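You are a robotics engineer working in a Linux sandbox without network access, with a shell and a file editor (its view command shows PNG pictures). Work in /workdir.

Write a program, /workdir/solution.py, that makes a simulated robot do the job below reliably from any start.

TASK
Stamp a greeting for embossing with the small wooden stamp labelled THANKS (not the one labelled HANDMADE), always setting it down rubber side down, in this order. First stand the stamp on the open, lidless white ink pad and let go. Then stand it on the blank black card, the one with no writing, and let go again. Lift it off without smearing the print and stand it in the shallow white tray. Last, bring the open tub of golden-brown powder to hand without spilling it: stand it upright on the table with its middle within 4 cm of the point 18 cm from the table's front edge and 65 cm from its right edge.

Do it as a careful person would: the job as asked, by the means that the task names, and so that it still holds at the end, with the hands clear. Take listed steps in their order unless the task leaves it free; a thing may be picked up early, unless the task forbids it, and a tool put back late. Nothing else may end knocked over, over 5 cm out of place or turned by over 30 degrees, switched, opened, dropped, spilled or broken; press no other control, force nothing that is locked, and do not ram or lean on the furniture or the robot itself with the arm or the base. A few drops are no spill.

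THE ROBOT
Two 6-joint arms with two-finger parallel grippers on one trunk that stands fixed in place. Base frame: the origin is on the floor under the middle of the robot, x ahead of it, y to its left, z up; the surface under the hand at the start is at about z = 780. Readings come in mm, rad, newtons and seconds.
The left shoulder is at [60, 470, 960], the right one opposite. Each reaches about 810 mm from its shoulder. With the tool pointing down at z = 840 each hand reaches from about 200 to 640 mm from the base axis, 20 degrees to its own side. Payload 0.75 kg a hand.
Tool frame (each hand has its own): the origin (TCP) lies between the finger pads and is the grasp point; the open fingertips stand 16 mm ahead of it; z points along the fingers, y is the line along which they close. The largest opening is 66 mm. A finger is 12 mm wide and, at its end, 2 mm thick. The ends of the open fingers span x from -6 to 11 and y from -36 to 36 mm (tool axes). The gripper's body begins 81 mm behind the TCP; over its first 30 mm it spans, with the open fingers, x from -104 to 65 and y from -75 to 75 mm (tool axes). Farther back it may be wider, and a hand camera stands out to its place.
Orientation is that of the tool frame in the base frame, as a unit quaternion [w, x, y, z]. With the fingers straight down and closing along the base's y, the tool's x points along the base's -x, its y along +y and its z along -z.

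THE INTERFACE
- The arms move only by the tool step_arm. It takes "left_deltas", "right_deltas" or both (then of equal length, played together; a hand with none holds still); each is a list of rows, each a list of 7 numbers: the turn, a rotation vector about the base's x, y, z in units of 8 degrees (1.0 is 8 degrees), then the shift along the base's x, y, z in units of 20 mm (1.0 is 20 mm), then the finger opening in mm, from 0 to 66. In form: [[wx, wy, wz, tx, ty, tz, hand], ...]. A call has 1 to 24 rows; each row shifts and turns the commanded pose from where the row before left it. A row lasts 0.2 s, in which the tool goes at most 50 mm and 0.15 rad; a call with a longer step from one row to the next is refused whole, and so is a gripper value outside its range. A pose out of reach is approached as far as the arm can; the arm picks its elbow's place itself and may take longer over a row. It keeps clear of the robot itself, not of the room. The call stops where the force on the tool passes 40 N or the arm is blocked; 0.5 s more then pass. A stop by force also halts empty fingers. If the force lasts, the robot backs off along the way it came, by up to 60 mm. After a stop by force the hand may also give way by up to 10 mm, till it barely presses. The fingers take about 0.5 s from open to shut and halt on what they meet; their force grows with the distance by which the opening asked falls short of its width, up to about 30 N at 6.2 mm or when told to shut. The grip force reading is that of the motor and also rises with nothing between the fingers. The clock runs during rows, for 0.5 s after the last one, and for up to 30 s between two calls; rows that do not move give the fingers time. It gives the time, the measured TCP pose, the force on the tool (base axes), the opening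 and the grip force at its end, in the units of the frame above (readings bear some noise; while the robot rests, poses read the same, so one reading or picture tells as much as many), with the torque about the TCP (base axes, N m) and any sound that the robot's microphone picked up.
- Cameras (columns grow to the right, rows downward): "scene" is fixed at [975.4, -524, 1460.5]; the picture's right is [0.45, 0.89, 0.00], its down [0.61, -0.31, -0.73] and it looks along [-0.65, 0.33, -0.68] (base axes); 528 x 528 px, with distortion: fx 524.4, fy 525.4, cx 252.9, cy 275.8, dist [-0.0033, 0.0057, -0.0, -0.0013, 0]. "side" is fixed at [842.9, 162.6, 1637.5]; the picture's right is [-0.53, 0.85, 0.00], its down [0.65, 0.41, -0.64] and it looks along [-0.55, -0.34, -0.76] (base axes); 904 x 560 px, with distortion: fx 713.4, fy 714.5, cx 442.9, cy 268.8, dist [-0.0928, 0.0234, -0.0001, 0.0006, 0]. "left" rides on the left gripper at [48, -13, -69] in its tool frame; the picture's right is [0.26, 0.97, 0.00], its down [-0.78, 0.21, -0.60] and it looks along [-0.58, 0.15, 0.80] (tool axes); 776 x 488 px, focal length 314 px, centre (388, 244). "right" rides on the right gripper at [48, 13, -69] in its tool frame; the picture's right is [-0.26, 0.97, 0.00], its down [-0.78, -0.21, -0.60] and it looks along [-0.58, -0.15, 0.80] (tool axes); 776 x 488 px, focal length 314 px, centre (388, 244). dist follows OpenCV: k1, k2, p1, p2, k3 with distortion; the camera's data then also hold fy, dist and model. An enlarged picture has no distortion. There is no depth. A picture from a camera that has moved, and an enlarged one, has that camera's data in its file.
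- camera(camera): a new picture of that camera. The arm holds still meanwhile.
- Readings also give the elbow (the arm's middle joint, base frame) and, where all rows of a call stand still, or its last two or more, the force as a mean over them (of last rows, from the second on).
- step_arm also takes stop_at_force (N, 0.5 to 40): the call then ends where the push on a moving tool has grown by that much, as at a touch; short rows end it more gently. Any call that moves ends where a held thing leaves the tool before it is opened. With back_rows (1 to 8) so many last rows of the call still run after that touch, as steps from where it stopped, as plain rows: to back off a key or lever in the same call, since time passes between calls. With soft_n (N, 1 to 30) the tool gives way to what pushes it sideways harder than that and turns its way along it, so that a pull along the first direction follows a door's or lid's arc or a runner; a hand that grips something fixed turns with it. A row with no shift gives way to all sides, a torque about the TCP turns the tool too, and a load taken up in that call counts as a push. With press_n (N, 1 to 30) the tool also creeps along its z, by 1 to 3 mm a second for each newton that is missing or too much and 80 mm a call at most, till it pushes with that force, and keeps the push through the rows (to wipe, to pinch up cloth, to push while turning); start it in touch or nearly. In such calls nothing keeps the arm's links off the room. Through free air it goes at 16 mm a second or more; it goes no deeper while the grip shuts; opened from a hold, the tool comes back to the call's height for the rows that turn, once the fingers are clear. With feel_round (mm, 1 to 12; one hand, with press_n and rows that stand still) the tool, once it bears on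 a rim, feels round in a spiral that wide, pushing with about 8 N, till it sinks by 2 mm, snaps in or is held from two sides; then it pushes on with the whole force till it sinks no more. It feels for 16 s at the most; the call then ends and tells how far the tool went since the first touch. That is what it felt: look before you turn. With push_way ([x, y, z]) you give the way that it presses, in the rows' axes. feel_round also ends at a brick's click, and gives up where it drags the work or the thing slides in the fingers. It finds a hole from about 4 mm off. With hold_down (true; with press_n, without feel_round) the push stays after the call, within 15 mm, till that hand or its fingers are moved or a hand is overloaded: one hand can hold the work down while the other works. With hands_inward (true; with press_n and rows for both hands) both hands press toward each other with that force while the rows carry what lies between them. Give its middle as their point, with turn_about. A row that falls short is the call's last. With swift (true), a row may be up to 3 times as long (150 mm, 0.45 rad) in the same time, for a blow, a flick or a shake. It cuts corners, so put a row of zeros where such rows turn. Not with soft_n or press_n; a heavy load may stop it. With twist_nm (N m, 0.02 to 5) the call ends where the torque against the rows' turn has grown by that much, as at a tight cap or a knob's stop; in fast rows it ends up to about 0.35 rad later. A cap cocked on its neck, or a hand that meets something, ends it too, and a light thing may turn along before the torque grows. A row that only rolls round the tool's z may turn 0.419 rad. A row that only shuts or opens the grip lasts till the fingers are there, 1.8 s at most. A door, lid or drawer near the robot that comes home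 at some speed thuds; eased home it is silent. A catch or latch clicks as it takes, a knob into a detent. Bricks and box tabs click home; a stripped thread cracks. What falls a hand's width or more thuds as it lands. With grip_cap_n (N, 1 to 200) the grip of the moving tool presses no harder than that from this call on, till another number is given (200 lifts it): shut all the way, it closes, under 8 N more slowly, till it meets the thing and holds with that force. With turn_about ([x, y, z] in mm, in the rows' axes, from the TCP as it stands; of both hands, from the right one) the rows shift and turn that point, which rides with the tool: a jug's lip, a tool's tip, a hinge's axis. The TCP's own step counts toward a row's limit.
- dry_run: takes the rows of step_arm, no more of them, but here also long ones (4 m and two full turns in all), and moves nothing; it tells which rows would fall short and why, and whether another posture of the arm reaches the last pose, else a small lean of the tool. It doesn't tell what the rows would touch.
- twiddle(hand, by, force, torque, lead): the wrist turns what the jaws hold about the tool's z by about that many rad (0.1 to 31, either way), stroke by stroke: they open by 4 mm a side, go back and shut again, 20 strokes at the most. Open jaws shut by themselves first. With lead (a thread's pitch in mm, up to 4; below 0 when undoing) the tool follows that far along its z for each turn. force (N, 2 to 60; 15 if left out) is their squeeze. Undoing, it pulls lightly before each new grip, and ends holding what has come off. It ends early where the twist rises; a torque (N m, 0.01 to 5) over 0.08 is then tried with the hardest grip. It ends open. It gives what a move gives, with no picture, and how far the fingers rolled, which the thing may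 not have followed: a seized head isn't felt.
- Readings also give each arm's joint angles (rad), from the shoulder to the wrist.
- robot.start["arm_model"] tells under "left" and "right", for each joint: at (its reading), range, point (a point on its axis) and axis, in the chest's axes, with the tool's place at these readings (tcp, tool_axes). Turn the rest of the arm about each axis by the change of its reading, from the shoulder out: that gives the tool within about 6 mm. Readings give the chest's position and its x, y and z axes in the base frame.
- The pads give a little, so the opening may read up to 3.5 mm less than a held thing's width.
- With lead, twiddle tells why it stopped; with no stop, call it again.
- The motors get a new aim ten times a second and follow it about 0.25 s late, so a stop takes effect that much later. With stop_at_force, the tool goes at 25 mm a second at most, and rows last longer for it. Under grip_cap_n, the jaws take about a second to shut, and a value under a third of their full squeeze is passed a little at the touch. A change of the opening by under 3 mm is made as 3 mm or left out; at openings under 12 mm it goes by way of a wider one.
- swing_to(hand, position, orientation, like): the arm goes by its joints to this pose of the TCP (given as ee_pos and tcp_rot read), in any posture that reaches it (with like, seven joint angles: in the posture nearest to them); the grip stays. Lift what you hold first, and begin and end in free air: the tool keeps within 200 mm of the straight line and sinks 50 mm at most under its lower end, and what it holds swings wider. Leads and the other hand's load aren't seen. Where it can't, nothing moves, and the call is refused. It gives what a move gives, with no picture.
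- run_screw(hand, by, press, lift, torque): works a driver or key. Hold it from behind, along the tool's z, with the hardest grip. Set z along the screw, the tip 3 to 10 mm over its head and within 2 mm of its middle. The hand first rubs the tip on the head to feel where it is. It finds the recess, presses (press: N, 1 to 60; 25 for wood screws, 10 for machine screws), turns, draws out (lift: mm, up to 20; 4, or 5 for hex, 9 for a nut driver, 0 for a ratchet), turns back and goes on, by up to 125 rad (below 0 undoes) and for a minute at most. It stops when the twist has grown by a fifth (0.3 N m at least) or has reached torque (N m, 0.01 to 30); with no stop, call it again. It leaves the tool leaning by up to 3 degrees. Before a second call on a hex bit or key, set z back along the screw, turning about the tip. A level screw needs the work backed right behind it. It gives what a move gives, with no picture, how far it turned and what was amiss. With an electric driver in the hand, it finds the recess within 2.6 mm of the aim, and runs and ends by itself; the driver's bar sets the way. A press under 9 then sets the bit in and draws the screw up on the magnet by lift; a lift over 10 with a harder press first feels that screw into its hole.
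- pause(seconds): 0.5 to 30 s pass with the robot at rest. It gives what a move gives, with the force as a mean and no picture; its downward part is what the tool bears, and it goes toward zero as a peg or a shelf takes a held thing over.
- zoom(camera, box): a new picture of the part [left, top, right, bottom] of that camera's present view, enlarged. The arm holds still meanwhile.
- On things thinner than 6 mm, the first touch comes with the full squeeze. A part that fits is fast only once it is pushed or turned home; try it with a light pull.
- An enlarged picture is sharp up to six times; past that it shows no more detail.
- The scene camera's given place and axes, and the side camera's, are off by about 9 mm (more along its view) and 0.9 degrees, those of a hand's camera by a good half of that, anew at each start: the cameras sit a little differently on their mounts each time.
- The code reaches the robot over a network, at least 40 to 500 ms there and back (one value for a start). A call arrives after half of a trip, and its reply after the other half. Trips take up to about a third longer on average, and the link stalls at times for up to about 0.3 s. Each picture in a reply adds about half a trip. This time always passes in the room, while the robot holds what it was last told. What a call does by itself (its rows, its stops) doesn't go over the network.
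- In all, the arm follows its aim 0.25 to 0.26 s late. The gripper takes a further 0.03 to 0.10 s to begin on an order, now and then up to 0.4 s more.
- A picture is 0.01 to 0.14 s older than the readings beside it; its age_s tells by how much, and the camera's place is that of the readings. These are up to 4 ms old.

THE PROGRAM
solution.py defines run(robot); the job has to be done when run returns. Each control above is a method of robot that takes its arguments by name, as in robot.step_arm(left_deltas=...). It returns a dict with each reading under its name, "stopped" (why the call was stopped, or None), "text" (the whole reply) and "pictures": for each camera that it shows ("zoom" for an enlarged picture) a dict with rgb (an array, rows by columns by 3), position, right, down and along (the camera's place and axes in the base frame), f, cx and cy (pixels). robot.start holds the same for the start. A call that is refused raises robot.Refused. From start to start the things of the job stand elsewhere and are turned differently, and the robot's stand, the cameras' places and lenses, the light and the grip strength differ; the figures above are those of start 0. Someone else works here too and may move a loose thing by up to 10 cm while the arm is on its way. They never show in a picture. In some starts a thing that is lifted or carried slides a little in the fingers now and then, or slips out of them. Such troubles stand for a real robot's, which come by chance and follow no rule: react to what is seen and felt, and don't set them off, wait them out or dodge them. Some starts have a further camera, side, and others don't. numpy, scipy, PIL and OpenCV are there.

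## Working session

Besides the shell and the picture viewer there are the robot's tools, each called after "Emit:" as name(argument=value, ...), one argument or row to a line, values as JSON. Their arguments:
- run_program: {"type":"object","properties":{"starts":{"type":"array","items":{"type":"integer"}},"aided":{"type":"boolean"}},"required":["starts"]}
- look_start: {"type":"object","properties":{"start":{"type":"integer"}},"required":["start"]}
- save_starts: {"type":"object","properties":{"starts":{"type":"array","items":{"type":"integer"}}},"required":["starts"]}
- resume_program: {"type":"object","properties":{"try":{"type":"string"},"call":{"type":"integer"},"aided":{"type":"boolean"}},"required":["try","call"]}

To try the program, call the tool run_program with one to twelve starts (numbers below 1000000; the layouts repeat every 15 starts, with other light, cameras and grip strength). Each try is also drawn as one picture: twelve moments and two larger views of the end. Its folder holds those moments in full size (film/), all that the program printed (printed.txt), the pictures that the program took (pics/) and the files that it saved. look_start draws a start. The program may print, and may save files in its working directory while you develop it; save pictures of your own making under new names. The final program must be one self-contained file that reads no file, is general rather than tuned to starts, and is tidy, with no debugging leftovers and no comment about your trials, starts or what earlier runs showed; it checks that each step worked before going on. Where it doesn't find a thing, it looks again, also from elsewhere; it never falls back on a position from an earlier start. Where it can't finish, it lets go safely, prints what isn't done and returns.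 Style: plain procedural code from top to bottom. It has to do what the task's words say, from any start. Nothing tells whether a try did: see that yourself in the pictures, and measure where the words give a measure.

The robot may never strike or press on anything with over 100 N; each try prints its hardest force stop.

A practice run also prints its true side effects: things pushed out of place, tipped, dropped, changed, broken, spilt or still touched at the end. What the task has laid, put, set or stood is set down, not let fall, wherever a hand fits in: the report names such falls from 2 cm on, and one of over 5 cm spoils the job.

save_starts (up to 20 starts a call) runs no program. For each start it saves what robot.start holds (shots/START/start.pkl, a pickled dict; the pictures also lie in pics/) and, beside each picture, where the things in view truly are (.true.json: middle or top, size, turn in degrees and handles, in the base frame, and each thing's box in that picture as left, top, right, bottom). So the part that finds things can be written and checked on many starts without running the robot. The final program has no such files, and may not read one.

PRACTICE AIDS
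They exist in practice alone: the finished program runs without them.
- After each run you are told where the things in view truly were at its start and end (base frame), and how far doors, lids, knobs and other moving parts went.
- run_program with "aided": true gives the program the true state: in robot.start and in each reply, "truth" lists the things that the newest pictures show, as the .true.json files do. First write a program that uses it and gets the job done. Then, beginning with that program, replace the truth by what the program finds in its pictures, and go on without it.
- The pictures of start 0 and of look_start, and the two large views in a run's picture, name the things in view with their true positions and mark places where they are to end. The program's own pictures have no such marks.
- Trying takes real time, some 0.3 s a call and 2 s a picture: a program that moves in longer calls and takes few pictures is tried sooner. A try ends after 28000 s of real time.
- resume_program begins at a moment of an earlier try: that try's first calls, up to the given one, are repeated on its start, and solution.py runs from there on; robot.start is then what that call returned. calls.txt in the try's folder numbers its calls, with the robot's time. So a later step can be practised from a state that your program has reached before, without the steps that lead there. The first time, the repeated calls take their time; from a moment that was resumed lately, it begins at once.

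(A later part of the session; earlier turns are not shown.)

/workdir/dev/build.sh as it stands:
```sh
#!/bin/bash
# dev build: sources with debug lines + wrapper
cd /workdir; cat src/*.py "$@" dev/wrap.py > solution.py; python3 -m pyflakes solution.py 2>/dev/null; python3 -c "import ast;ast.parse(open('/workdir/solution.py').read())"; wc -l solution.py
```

```bash
cd /workdir; cat src/e_act.py
```

```text
# ---------------------------------------------------------------- looking and planning

def seek(room, name, arms):
    """Look for a thing about its last place, from ever further viewpoints. False if it is not found."""
    near, views = np.r_[room.places[name][0][:2], TABLE_Z + THINGS[name].top], []
    for shift in SEARCH_SHIFTS:
        options = [(*viewpoint(arm, near + [*shift, 0]), arm) for arm in arms]
        cost, pose, arm = min(options, key=lambda option: option[0] + np.linalg.norm(hand_pose(option[2])[0] - near) / 300)
        if cost == np.inf:
            continue
        use(room.arms, arm)
        arrived = travel(arm, pose)
        if arm.load is not None and not holds_stamp(arm):
            return False
        if not arrived:
            continue
        if arm.load is None and arm.grip != WIDE_OPEN:
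            set_grip(arm, WIDE_OPEN)
        views.append(snap(arm))
        if arm.load is None and name != "stamp":
            views[-1].load = compose(inverse(hand_pose(arm)), room.places["stamp"])
        found = find(name, views[-1:], near, 160)
        if found is None and name != "stamp" and len(views) > 1:
            found = find(name, views, near, 160)
        if found:
            room.places[name] = (name == "tub" and fit_rim(views[-1], found)) or found
            return True
    if any(arm.load is not None for arm in arms):
        return False
    found = find(name, survey(room.arms, 1), np.array(WORK_MIDDLE), WORK_SPAN)
    room.places[name] = found or room.places[name]
    return found is not None


def clearance(room, points, names):
    """The least distance of these points from the named things; of the tray, only the wall counts."""
    least = np.inf
    for name in names:
        x, y, z = placed(inverse(room.places[name]), points).T
        aside = outline_distance(x, y, THINGS[name].size, 10)
        if name == "tray":
            aside = np.maximum(aside, -aside - 20)
        least = min(least, np.maximum(aside, z).min())
    return least


def effort(room, arm, pose, opening, obstacles=OBSTACLES, lift=35):
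    """The cost of working with the hand at a pose: the arm's strain and the nearness of other things."""
    cost = max(strain(arm, pose), strain(arm, raised(pose, lift)))
    if cost == np.inf or placed(pose, HAND_CORNERS)[:, 2].min() < TABLE_Z + 12:
        return np.inf
    free = clearance(room, placed(pose, np.vstack([*finger_hulls(opening), HAND_CORNERS])), obstacles)
    return cost + 4 * ramp(free, 8, 2) + 10 * ramp(free, 2, -8) if free > -8 else np.inf


def upright_grasps(depth=16.0):
    """Ways to hold the standing stamp so deep: a penalty, the hand's pose in the stamp's axes, and the opening."""
    grasps = []
    for quarter, (penalty, opening) in enumerate(((0.0, 50.0), (1.5, WIDE_OPEN)) * 2):
        for tilt in (-20, 0, 8, 16, 22, 28, 33, 40):
            rotation = hand_rotation(quarter * 90 * DEG, tilt * DEG)
            tip = (abs(tilt) / 20 - depth) * UP
            grasps.append((penalty + (tilt / 25) ** 2 + 3 * (not 0 <= tilt < 35), (tip - rotation @ TIP, rotation), opening))
    return grasps


def rolling_grasps(side):
    """Ways to hold a stamp that lies with this side up by its ends, the hand leaning toward the label."""
    rotations = [(roll, about_x(-side * roll * DEG) @ hand_rotation(flip * 90 * DEG)) for roll in (46, 52, 58, 64) for flip in (-1, 1)]
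    return [(abs(roll - 52) / 12, (-STAMP_HEIGHT / 2 * UP - rotation @ TIP, rotation), WIDE_OPEN) for roll, rotation in rotations]


def best_spot(room, arm, grasp, opening, spots, heading=None):
    """The easiest of these spots for a stamp that is held so: the cost and the spot."""
    best = np.inf, None
    for penalty, spot in spots:
        pose = compose(spot, grasp)
        penalty += 0 if heading is None else 0.3 * abs(heading_of(pose[1]) - heading)
        if penalty < best[0]:
            best = min(best, (penalty + effort(room, arm, pose, opening), spot), key=lambda option: option[0])
    return best


def with_onward_cost(room, spots, later_spots):
    """These spots, each also bearing the cost of taking the stamp from there to one of the later spots."""
    ways = [(penalty + best_spot(room, arm, grasp, opening, later_spots)[0], arm, grasp, opening)
            for arm in room.arms for penalty, grasp, opening in upright_grasps()]
    ways.sort(key=lambda way: way[0])
    costed = []
    for penalty, spot in spots:
        least = DEAD_END
        for cost, arm, grasp, opening in ways:
            if cost < least:
                least = min(least, cost + effort(room, arm, compose(spot, grasp), opening))
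        costed.append((penalty + least, spot))
    return costed


def spots_on(room, name):
    """Poses in which the stamp stands well inside a thing, each with a penalty for its nearness to the edge."""
    thing, spots = THINGS[name], []
    corners = box_points(STAMP_SIZE, [0])
    shifts = [(x, y) for x in (0, -30, 30) for y in (0, -12, 12)] if name == "tray" else [(0, 0)]
    for x, y in shifts:
        for angle in np.arange(0, 360, 30 if name == "tray" else 10) * DEG:
            spot = np.array([x, y, thing.floor - thing.top + STAMP_HEIGHT]), about_z(angle)
            margin = -outline_distance(*placed(spot, corners).T[:2], thing.room).max()
            if margin > 3:
                spots.append((3 * ramp(margin, 16, 3) ** 2 + np.hypot(x, y) / 100, compose(room.places[name], spot)))
    return with_onward_cost(room, spots, spots_on(room, "tray")) if name == "card" else spots


def spots_aside(room, near, rolls=(0,)):
    """Poses in which the stamp bears on the bare table, upright or still rolled by some degrees, with penalties."""
    spots = []
    for place in room.bare_places:
        if clearance(room, place[None], [*OBSTACLES, "card"]) > 45:
            for roll in np.array(rolls) * DEG:
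                height = STAMP_HEIGHT * np.cos(roll) + STAMP_SIZE[1] / 2 * abs(np.sin(roll))
                penalty = np.linalg.norm((place - near)[:2]) / 100 + 5 * abs(roll)
                spots += [(penalty, (place + height * UP, about_z(angle) @ about_x(roll))) for angle in np.arange(0, 360, 30) * DEG]
    return sorted(spots, key=lambda option: option[0])


def lies_on_side(stamp):
    return lean_of(stamp[1]) > 60 * DEG


def stands_on(room, name):
    """Whether the stamp stands upright on a thing with all four corners."""
    thing, stamp = THINGS[name], room.places["stamp"]
    x, y, z = placed(compose(inverse(room.places[name]), stamp), box_points(STAMP_SIZE, [-STAMP_HEIGHT])).T
    inside = outline_distance(x, y, thing.room).max() < (12 if name == "tray" else 4)
    return inside and np.abs(z + thing.top - thing.floor).max() < 7 and lean_of(stamp[1]) < 10 * DEG


def best_move(room, grasps, target, spots):
    """The arm and grasp with which the stamp gets most easily to one of these spots, or None."""
    best = np.inf, None
    for arm in room.arms:
        for penalty, grasp, opening in grasps:
            pose = compose(room.places["stamp"], grasp)
            cost = penalty + effort(room, arm, pose, opening)
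            if cost < best[0]:
                cost += best_spot(room, arm, grasp, opening, spots, heading_of(pose[1]))[0]
            if cost < best[0]:
                best = cost, SimpleNamespace(arm=arm, grasp=grasp, opening=opening, target=target, spots=spots)
    dbg('plan', target, best[0], best[1] and (best[1].arm.side, round(heading_of(compose(room.places["stamp"], best[1].grasp)[1]) / DEG), round(180 - lean_of(best[1].grasp[1]) / DEG), best[1].opening))  #D
    return best[1]


def plan_stamp(room, name):
    """The next move toward a thing: straight onto it, or first onto the table to right the stamp or change grip."""
    stamp = room.places["stamp"]
    if lies_on_side(stamp):
        side = np.sign(stamp[1][2, 1])
        return best_move(room, rolling_grasps(side), "table", spots_aside(room, stamp[0], side * np.array([5, 15, 25])))
    # Taken high up, a stamp that is a little off the fingers' middle rocks rather than drags the card.
    grasps = upright_grasps(14.0) if stands_on(room, "card") else upright_grasps()
    spots = spots_on(room, name)
    move = best_move(room, grasps, name, spots)
    if move is None:
        halts = with_onward_cost(room, spots_aside(room, stamp[0]), spots)
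        move = best_move(room, grasps, "table", [halt for halt in halts if halt[0] < DEAD_END])
    return move


def wall_grasp(end, shift, flip, tilt, lean):
    """The hand's pose in the tub's axes for a pinch on one of its short walls, the tips leaning inward."""
    rotation = about_y(end * lean) @ hand_rotation(flip * 90 * DEG, tilt)
    return np.array([end * (TUB_RIM[0] / 2 + 2), shift, -12.5]) - rotation @ TIP, rotation


def tub_outline(pose):
    """Points round the tub's body and clips at the height of its foot."""
    x, y = np.array([[55, 0], [52, 36], [55, 18], [28, 45], [28, 64], [0, 64]]).T
    return placed(pose, np.array([[a * u, b * v, -TUB_HEIGHT] for u, v in zip(x, y) for a in (-1, 1) for b in (-1, 1)]))


def plan_tub(room):
    """The easiest pinch and place for the tub (with the grasp as it is once the tub hangs level), or None."""
    tub, places, best = room.places["tub"], [], (np.inf, None)
    for dx, dy in [(0, 0)] + [(r * np.cos(a), r * np.sin(a)) for r in (10, 20) for a in np.arange(0, 360, 45) * DEG]:
        for angle in np.arange(-180, 180, 15) * DEG:
            place = room.goal + [dx, dy, TUB_HEIGHT], about_z(angle) @ tub[1]
            free = clearance(room, tub_outline(place), ["pad", "tray", "card"])
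            if free > -10:
                places.append((np.hypot(dx, dy) / 8 + 0.5 * abs(angle) + 4 * ramp(free, 18, 3) + max(3 - free, 0), place))
    places.sort(key=lambda option: option[0])
    ways = [(end, shift, flip, tilt * DEG, lean * DEG) for end in (-1, 1) for flip in (-1, 1) for shift in (0, -12, 12)
            for tilt in (0, 10, 20, 28, 35, 42) for lean in (5, 12, 18, 24)]
    for arm in room.arms:
        for way in ways:
            grasp, level = wall_grasp(*way), wall_grasp(*way[:4], 5 * DEG)
            cost = abs(way[1]) / 15 + (way[3] / (25 * DEG)) ** 2 + (way[4] / (14 * DEG)) ** 2
            cost += effort(room, arm, compose(tub, grasp), PINCH_OPENING, ["pad", "tray"], 25)
            for penalty, place in places:
                if cost + penalty >= best[0]:
                    break
                total = cost + penalty + effort(room, arm, compose(place, level), PINCH_OPENING, ["pad", "tray"], 25)
                if total < best[0]:
                    best = total, SimpleNamespace(arm=arm, grasp=grasp, level=level, place=place)
                    chosen = way  #D
    dbg('plan tub', best[0], best[1] and (best[1].arm.side, chosen[:3], round(chosen[3] / DEG), round(chosen[4] / DEG), best[1].place[0] - room.goal, round(heading_of(best[1].place[1]) / DEG)))  #D
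    return best[1]


# ---------------------------------------------------------------- handling

def grips(arm):
    return arm.grip == 0 and arm.width > 1


def carry(arm, pose, pace):
    """Take the load to a pose in short stages. False if the robot stopped or the fingers lost it."""
    start = hand_pose(arm)
    distance, angle = gap(start, pose)
    stages = int(max(distance, angle * 150) / 90) + 1
    return all(glide(arm, between(arm, start, pose, (k + 1) / stages), pace) and grips(arm) for k in range(stages))


def lower(arm, expected_z):
    """Lower the load till the hand stays behind its aim; away from the expected height, till it clearly does."""
    z = hand_pose(arm)[0][2] - 4
    while grips(arm) and z > TABLE_Z - 5:
        z = min(z, hand_pose(arm)[0][2]) - 4
        nod(arm, z)
        reached = hand_pose(arm)[0][2]
        dbg('touch', reached - expected_z, 'short', reached - z)  #D
        if reached - z > (4.5 if reached < expected_z + 7 else 11):
            break
    relax(arm)


def touch_down(arm, pose):
    """Lower the load onto a pose until it bears. False if it is lost or bears at quite another height."""
    if not settle(arm, swung(arm, pose, 9), 2.5, pace=8) and hand_pose(arm)[0][2] > pose[0][2] + 18:
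        return False
    lower(arm, pose[0][2])
    return grips(arm) and abs(hand_pose(arm)[0][2] - pose[0][2]) < 12


def let_go(arm, opening):
    """Open the fingers gently, and draw them back along their length."""
    arm.grip, arm.load = min(arm.width + 8, opening), None
    relax(arm)
    set_grip(arm, opening)
    glide(arm, backed(hand_pose(arm), 50), 10)


def holds_stamp(arm):
    return arm.load is not None and arm.grip == 0 and np.abs(np.subtract(STAMP_SIZE, arm.width)).min() < 5


def held_pose(arm):
    return compose(hand_pose(arm), arm.load)


def read_load(view):
    """Note how the stamp sits in the fingers, for it may slide. False if its label is not made out."""
    arm = view.arm
    stamp = read_stamp(view, held_pose(arm))
    if stamp is not None:
        dbg('slid', compose(inverse(held_pose(arm)), stamp)[0], turn_vector(held_pose(arm)[1].T @ stamp[1]) / DEG, arm.width)  #D
        arm.load = view.load = compose(inverse(hand_pose(arm)), stamp)
    return stamp is not None


def lift_gently(arm):
    """Lift the stamp clear in a light grip and only then grip it firmly, which on the card would smear the print."""
    clear = hand_pose(arm)[0][2] + 6
    set_grip(arm, 0, grip_cap_n=2)
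    dbg('light', arm.width)  #D
    for _ in range(6):
        if hand_pose(arm)[0][2] < clear:
            send(arm, [arm.aim + dip(arm, SHOULDER, -height) for height in (3, 6, 9, 9)])
    set_grip(arm, 0, grip_cap_n=200)
    dbg('VAR 0')  #D


def pick_stamp(room, move):
    """Centre the fingers on the stamp by its label, so that they do not shift it, and lift it. True if it is held."""
    arm = move.arm
    use(room.arms, arm)
    if not travel(arm, backed(compose(room.places["stamp"], move.grasp), 60)):
        return False
    set_grip(arm, move.opening)
    for step in range(24):
        if not lies_on_side(room.places["stamp"]):
            stamp = read_stamp(snap(arm), room.places["stamp"])
            if stamp is None:
                return False
            room.places["stamp"] = levelled(stamp)
        here, grasp = hand_pose(arm), compose(room.places["stamp"], move.grasp)
        wanted = swung(arm, grasp, -4.5)
        (along, across, ahead), rotation = compose(inverse(here), wanted)
        twist = wrap(heading_of(wanted[1]) - heading_of(here[1]))
        dbg('centre', np.array([along, across, ahead]), twist / DEG)  #D
        slack, moved = 1 + max(step - 9, 0) / 4, True
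        if ahead > 34 or (ahead > 12 and max(abs(across), abs(along)) > 4 * slack):
            moved = glide(arm, backed(wanted, 24), 10)
        elif max(abs(along), abs(ahead)) > 2.5 * slack or np.linalg.norm(turn_vector(rotation)) > 2 * DEG * slack:
            moved = glide(arm, backed(wanted, 3 * (ahead > 12)), 8)
        elif abs(across) > 0.6 * slack or abs(twist) > 0.8 * DEG * slack:
            moved = glide(arm, (here[0] + across * here[1][:, 1], about_z(twist) @ here[1]))
        else:
            poise(arm, grasp[0][2] - 1.5)
            _, across, ahead = compose(inverse(hand_pose(arm)), grasp)[0]
            dbg('poised', across, ahead)  #D
            if abs(across) < 1.5 * slack and ahead < 2.5 * slack:
                arm.load = compose(inverse(hand_pose(arm)), room.places["stamp"])
                lift_gently(arm)
                dbg_truth('grasped %.1f' % arm.width)  #D
                return holds_stamp(arm)
        if not moved:
            break
    return False


def carry_stamp(room, arm, stamp):
    """Bring the held stamp to a pose, low but over whatever lies between. False if that failed."""
    start = held_pose(arm)
    way = np.linspace(start[0], stamp[0], 40) * [1, 1, 0]
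    tops = [room.places[name][0][2] + 10 * (name == "tub") for name in OBSTACLES if clearance(room, way, [name]) < 45]
    over = max(stamp[0][2], max([TABLE_Z + 5] + tops) + STAMP_HEIGHT + 16)
    for stop in (raised(start, over - start[0][2]), raised(stamp, over - stamp[0][2]), stamp):
        pose = compose(stop, inverse(arm.load))
        for _ in range(2):
            if gap(hand_pose(arm), pose)[0] > 6 and not carry(arm, pose, 18):
                return False
    return holds_stamp(arm)


def ease_down(arm, spot):
    """Lower the stamp by the elbow, which jerks least, till it all but touches: pressed on, it would shift the card."""
    q = joints_for(arm, compose(raised(spot, 3), inverse(arm.load)))
    settle(arm, true_pose(arm, q + dip(arm, ELBOW, -7)), pace=8)
    relax(arm)
    corners = box_points(STAMP_SIZE, [-STAMP_HEIGHT])
    for _ in range(30):
        if not holds_stamp(arm) or not read_load(snap(arm)):
            break
        rest = placed(held_pose(arm), corners)[:, 2].min() - placed(spot, corners)[:, 2].min()
        dbg('ease', rest, held_pose(arm)[0] - spot[0], lean_of(held_pose(arm)[1]) / DEG)  #D
        if rest < 3.6:
            return np.linalg.norm((held_pose(arm)[0] - spot[0])[:2]) < 12
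        send(arm, [arm.aim + dip(arm, ELBOW, max(0.5 * (rest - 4), 0.7))])
    return False


def deliver_stamp(room, arm, opening, target, spots):
    """Carry the held stamp over a thing, see that this is still there, and lower the stamp onto it."""
    for _ in range(4):
        read_load(snap(arm))
        spot = best_spot(room, arm, inverse(arm.load), opening, spots, heading_of(hand_pose(arm)[1]))[1]
        if spot is None or not carry_stamp(room, arm, raised(spot, 28)):
            return False
        view = snap(arm)
        read_load(view)
        if target != "table":
            _, fit, shown = best_place(target, [view], room.places[target][0], 4)
            dbg('still', target, fit, shown)  #D
            if fit < 0.8 or shown < 0.12:
                if not seek(room, target, [arm]):
                    return False
                spots = spots_on(room, target)
                continue
        return ease_down(arm, spot) if target == "card" else touch_down(arm, compose(spot, inverse(arm.load)))
    return False


def move_stamp(room, move):
    """Pick the stamp up, stand it on the move's target or else on the table, and let go. True if on the target."""
    arm = move.arm
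    delivered = pick_stamp(room, move) and deliver_stamp(room, arm, move.opening, move.target, move.spots)
    dbg_truth('delivered %s' % delivered)  #D
    if not delivered and grips(arm):
        if not (holds_stamp(arm) and deliver_stamp(room, arm, move.opening, "table", spots_aside(room, held_pose(arm)[0]))):
            lower(arm, TABLE_Z + STAMP_HEIGHT)
    if arm.load is not None:
        room.places["stamp"] = held_pose(arm)
    let_go(arm, move.opening)
    return delivered


def stand_stamp_on(room, name):
    """Stand the stamp on a thing and let go. True once it is seen standing there."""
    for _ in range(10):
        move = plan_stamp(room, name)
        if move is None and all(seek(room, thing, room.arms) for thing in THINGS):
            move = plan_stamp(room, name)
        if move is None:
            return False
        delivered = move_stamp(room, move)
        stamp = read_stamp(snap(move.arm), room.places["stamp"])
        dbg_truth('released')  #D
        if stamp is not None and lean_of(stamp[1]) < 20 * DEG:
            room.places["stamp"] = levelled(stamp)
        elif not seek(room, "stamp", room.arms):
            return False
        if not seek(room, name, room.arms):
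            return False
        # A stamp that slipped onto the pad or into the tray is set down anew; on the card it has made its print.
        if stands_on(room, name) and (delivered or name == "card"):
            return True
    return False


def pinch_tub(room, move, look_twice):
    """Close the fingers on the tub's wall, aimed by its rim. True if they hold it."""
    arm = move.arm
    use(room.arms, arm)
    if not travel(arm, backed(compose(room.places["tub"], move.grasp), 60)):
        return False
    set_grip(arm, PINCH_OPENING)
    tub = fit_rim(snap(arm), room.places["tub"])
    if tub is None or gap(tub, room.places["tub"])[0] > 12:
        return False
    room.places["tub"] = tub
    if not settle(arm, backed(compose(tub, move.grasp), 24), 3):
        return False
    closer = fit_rim(snap(arm), tub, tub[0][2] + np.arange(-1, 2))
    if closer is not None and gap(closer, tub)[0] < 5:
        room.places["tub"] = closer
    elif look_twice:
        return False
    if not settle(arm, compose(room.places["tub"], move.grasp)):
        return False
    for opening in (13, 7, 0):
        set_grip(arm, opening)
    dbg_truth('pinched %.1f' % arm.width, arm)  #D
    return grips(arm) and arm.width < 13


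def deliver_tub(room, move):
    """Lift the pinched tub a little, carry it level to its place and lower it till it bears."""
    arm, tub, place = move.arm, room.places["tub"], move.place
    way = np.concatenate([tub_outline((spot, tub[1])) for spot in np.linspace(tub[0], place[0], 12)])
    tops = [room.places[name][0][2] + TUB_HEIGHT for name in ("pad", "tray") if clearance(room, way, [name]) < 15]
    over = max([tub[0][2]] + tops) + 16
    lifted = compose(raised(tub, over - tub[0][2]), move.grasp)
    settle(arm, lifted, 4)
    dbg_truth('tub lifted', arm)  #D
    if not grips(arm) or hand_pose(arm)[0][2] < lifted[0][2] - 12:
        return False
    if not carry(arm, compose(raised(place, over - place[0][2]), move.level), 10):
        return False
    dbg_truth('tub over', arm)  #D
    return touch_down(arm, compose(place, move.level))


def tub_at_goal(room):
    x, y, z = room.places["tub"][0] - room.goal
    return np.hypot(x, y) < GOAL_RADIUS - 12 and abs(z - TUB_HEIGHT) < 5


def fetch_tub(room):
    """Stand the tub at the goal, clear of the pad as that now lies. True once it is seen standing there."""
    seek(room, "pad", room.arms)
    for attempt in range(10):
        if not seek(room, "tub", room.arms):
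            return False
        if tub_at_goal(room):
            return True
        move = plan_tub(room)
        if move is None:
            return False
        if pinch_tub(room, move, look_twice=attempt % 2 == 0):
            delivered = deliver_tub(room, move)
            dbg_truth('tub delivered %s' % delivered, move.arm)  #D
            if not delivered:
                lower(move.arm, compose(move.place, move.level)[0][2])
            room.places["tub"] = compose(hand_pose(move.arm), inverse(move.level))
        let_go(move.arm, PINCH_OPENING)
    return False


# ---------------------------------------------------------------- the job

def take_stock(arms):
    """Survey the table: the room with the places of the five things and of the goal, or None."""
    for round_number in range(3):
        views = survey(arms, round_number)
        if not calibrate(arms, views):
            continue
        dbg_cal(arms)  #D
        places = {name: find(name, views, np.array(WORK_MIDDLE), WORK_SPAN) for name in THINGS}
        goal = find_goal(views)
        dbg('goal', goal)  #D
        if goal is not None and all(places.values()):
            return SimpleNamespace(arms=arms, places=places, goal=goal, bare_places=find_bare_places(views, goal))
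    return None


def do_job(arms, steps):
    """Take the steps in their order, striking each off the list once it is seen to be done."""
    room = take_stock(arms)
    if room is None:
        return
    for name in ("pad", "card", "tray"):
        if not stand_stamp_on(room, name):
            return
        steps.pop(0)
    if not fetch_tub(room):
        return
    steps[:] = ["keep the stamp standing in the tray"]
    if seek(room, "stamp", arms) and seek(room, "tray", arms):
        if stands_on(room, "tray") or stand_stamp_on(room, "tray"):
            steps.pop(0)


def run(robot):
    arms = [new_arm(robot, "right"), new_arm(robot, "left")]
    steps = ["stand the stamp on the ink pad", "stand it on the black card", "stand it in the tray", "fetch the tub"]
    try:
        do_job(arms, steps)
    except robot.Refused as refusal:
        print("The robot refused a call:", refusal)
    for arm in arms:
        if grips(arm):
            lower(arm, TABLE_Z + STAMP_HEIGHT)
            let_go(arm, min(arm.width + 20, WIDE_OPEN))
        park(arm)
    print("Not done: %s." % "; ".join(steps) if steps else "All steps are done.")
```

```bash
cd /workdir; cat dev/wrap.py dev/ev.py dev/x_topple.py; ls runs | tail -30
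```

```text
# ---- development wrapper
import pickle as _pk, time as _tm, sys as _sys, traceback as _tb
_LOG=[]; _DBG=open('dbg.txt','w')
def dbg(*a):
    np.set_printoptions(suppress=True,precision=2,linewidth=200)
    print('[%d t=%.0f]'%(len(_LOG),_T[0]),*[round(float(x),3) if isinstance(x,(float,np.floating)) else x for x in a],file=_DBG,flush=True)
_ROOM=[]; _T=[0.]; _TRUTH={}
class _Proxy:
    def __init__(s,r): s._r=r; s.start=r.start; s.Refused=r.Refused
    def __getattr__(s,n):
        f=getattr(s._r,n)
        def g(**k):
            r=f(**k); _T[0]=r.get('time',_T[0])
            for t in r.get('truth') or []:
                o=_TRUTH.get(t['name'],{})
                if 'centre' in o and np.linalg.norm(np.subtract(o['centre'],t['centre']))>8 and t['name'] not in('thanks wood stamp','left clip','right clip'): dbg('MOVED',t['name'],o['centre'],o.get('yaw'),t['centre'],t.get('yaw'))
                _TRUTH[t['name']]=t
            q={a:b for a,b in r.items() if a not in('pictures',)}
            q['pictures']={c:{a:b for a,b in p.items() if a!='rgb'} for c,p in (r.get('pictures') or {}).items()}
            _LOG.append((n,k,q))
            if r.get('stopped'): dbg('STOPPED',r['stopped'])
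            if 'sound' in r.get('text','') or 'hear' in r.get('text',''): dbg('SOUND',[l for l in r['text'].split('\n') if 'sound' in l or 'hear' in l])
            return r
        return g
def dbg_truth(tag,arm=None):
    if not _TRUTH: return dbg('#',tag)
    if arm is not None: snap(arm)
    out=[]
    for n in (('champagne powder tub','left clip','right clip') if arm else ('thanks wood stamp',)):
        t=_TRUTH.get(n,{}); out+=[t.get(k) for k in (('now',) if 'clip' in n else ('centre','yaw','tilt'))]
    dbg('#',tag,'TRUE',*out)
def dbg_cal(arms):
    for x in arms: dbg(x.side,x.offsets[:6]/DEG,x.offsets[6:],x.mount[0]-x.given_mount[0])
    _pk.dump([(x.offsets,x.mount,x.wood) for x in arms],open('cal.pkl','wb'))
_run=run
def run(robot):
    t0=_tm.time()
    for t in robot.start.get('truth') or []: _TRUTH[t['name']]=t
    try: _run(_Proxy(robot))
    finally:
        st=dict(robot.start); st['pictures']={c:{a:b for a,b in p.items() if a!='rgb'} for c,p in st['pictures'].items()}
        _pk.dump((st,_LOG),open('rec.pkl','wb')); dbg('real time',_tm.time()-t0,'cpu',_tm.process_time())
# ev.py runs... : things that moved while nothing was gripped, slips, stops
import sys; from lib import *
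for run in sys.argv[1:]:
    run=run.rstrip('/').split('/')[-1]
    st,log=load_rec('/workdir/runs/'+run,pics=False); T={t['name']:t for t in st.get('truth') or []}; out=[]; w={'left':66,'right':66}
    for i,(n,k,r) in enumerate(log,1):
        held=min(w.values())<27.8
        for s in w: w[s]=r.get(s+'_gripper_width',w[s])
        held=held or min(w.values())<27.8
        if r.get('stopped'): out.append('%d STOP %s'%(i,r['stopped'][:70]))
        for t in r.get('truth') or []:
            o=T.get(t['name']); T[t['name']]=t
            if not o or 'centre' not in o or 'clip' in t['name']: continue
            d=np.subtract(t['centre'],o['centre'])
            if np.linalg.norm(d)>6 and not(held and t['name'] in('thanks wood stamp','champagne powder tub')): out.append('%d MOVED %s %s by %s yaw %s>%s tilt %s'%(i,t['name'],o['centre'],d,o.get('yaw'),t.get('yaw'),t.get('tilt')))
    d=open('/workdir/runs/'+run+'/dbg.txt').read()
    print(run,'plans',d.count('] plan'),'false',d.count('False'),*out,sep='\n    ' if 0 else ' | ')

def topple(room):
    best = None
    for arm in room.arms:
        for q in (1, 3):
            rot = hand_rotation(q * 90 * DEG, -20 * DEG); grasp = (-14 * UP - rot @ TIP, rot)
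            c = effort(room, arm, compose(room.places['stamp'], grasp), 66)
            if best is None or c < best[0]: best = c, arm, grasp
    c, arm, grasp = best; dbg('topple', c)
    if not pick_stamp(room, SimpleNamespace(arm=arm, grasp=grasp, opening=66.)): return
    here = hand_pose(arm); carry(arm, raised(here, 25), 10)
    rng = np.random.default_rng(int(room.goal[0] * 100))
    here = hand_pose(arm); st = held_pose(arm); mid = placed(st, np.array([0, 0, -13.]))
    R = turn(-65 * DEG * here[1][:, 1]); R = R if (R @ here[1])[:, 2] @ here[1][:, 0] < 0 else R.T
    R = about_z(rng.uniform(-30, 30) * DEG) @ R
    new = np.r_[mid[:2], TABLE_Z + 25] + R @ (here[0] - mid), R @ here[1]
    carry(arm, raised(new, 15), 10); settle(arm, new)
    dbg_truth('rolled')
    room.places['stamp'] = held_pose(arm)
    let_go(arm, 66.)
    dbg_truth('toppled')
    dbg('seek', seek(room, 'stamp', room.arms))

_stock = take_stock
def take_stock(arms):
    room = _stock(arms); topple(room); return room

def do_job(arms, steps):
    room = take_stock(arms)
    dbg('result', stand_stamp_on(room, 'pad'))
013_start0
013_start10
013_start11
013_start12
013_start13
013_start4
013_start8
013_start9
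014_start14
014_start16
014_start18
014_start24
015_start16
015_start4
015_start8
016_start16
016_start4
017_start16
017_start8
018_start8
019_start8
020_start16
020_start8
021_start16
021_start8
022_start27
022_start8
023_start1
023_start12
023_start8
```

```bash
cd /workdir; dev/build.sh; df -h /workdir | tail -1; du -sh runs
```

```text
1405 solution.py
/dev/vda        252G  5.1G   77G   7% /
3.6G	runs
```

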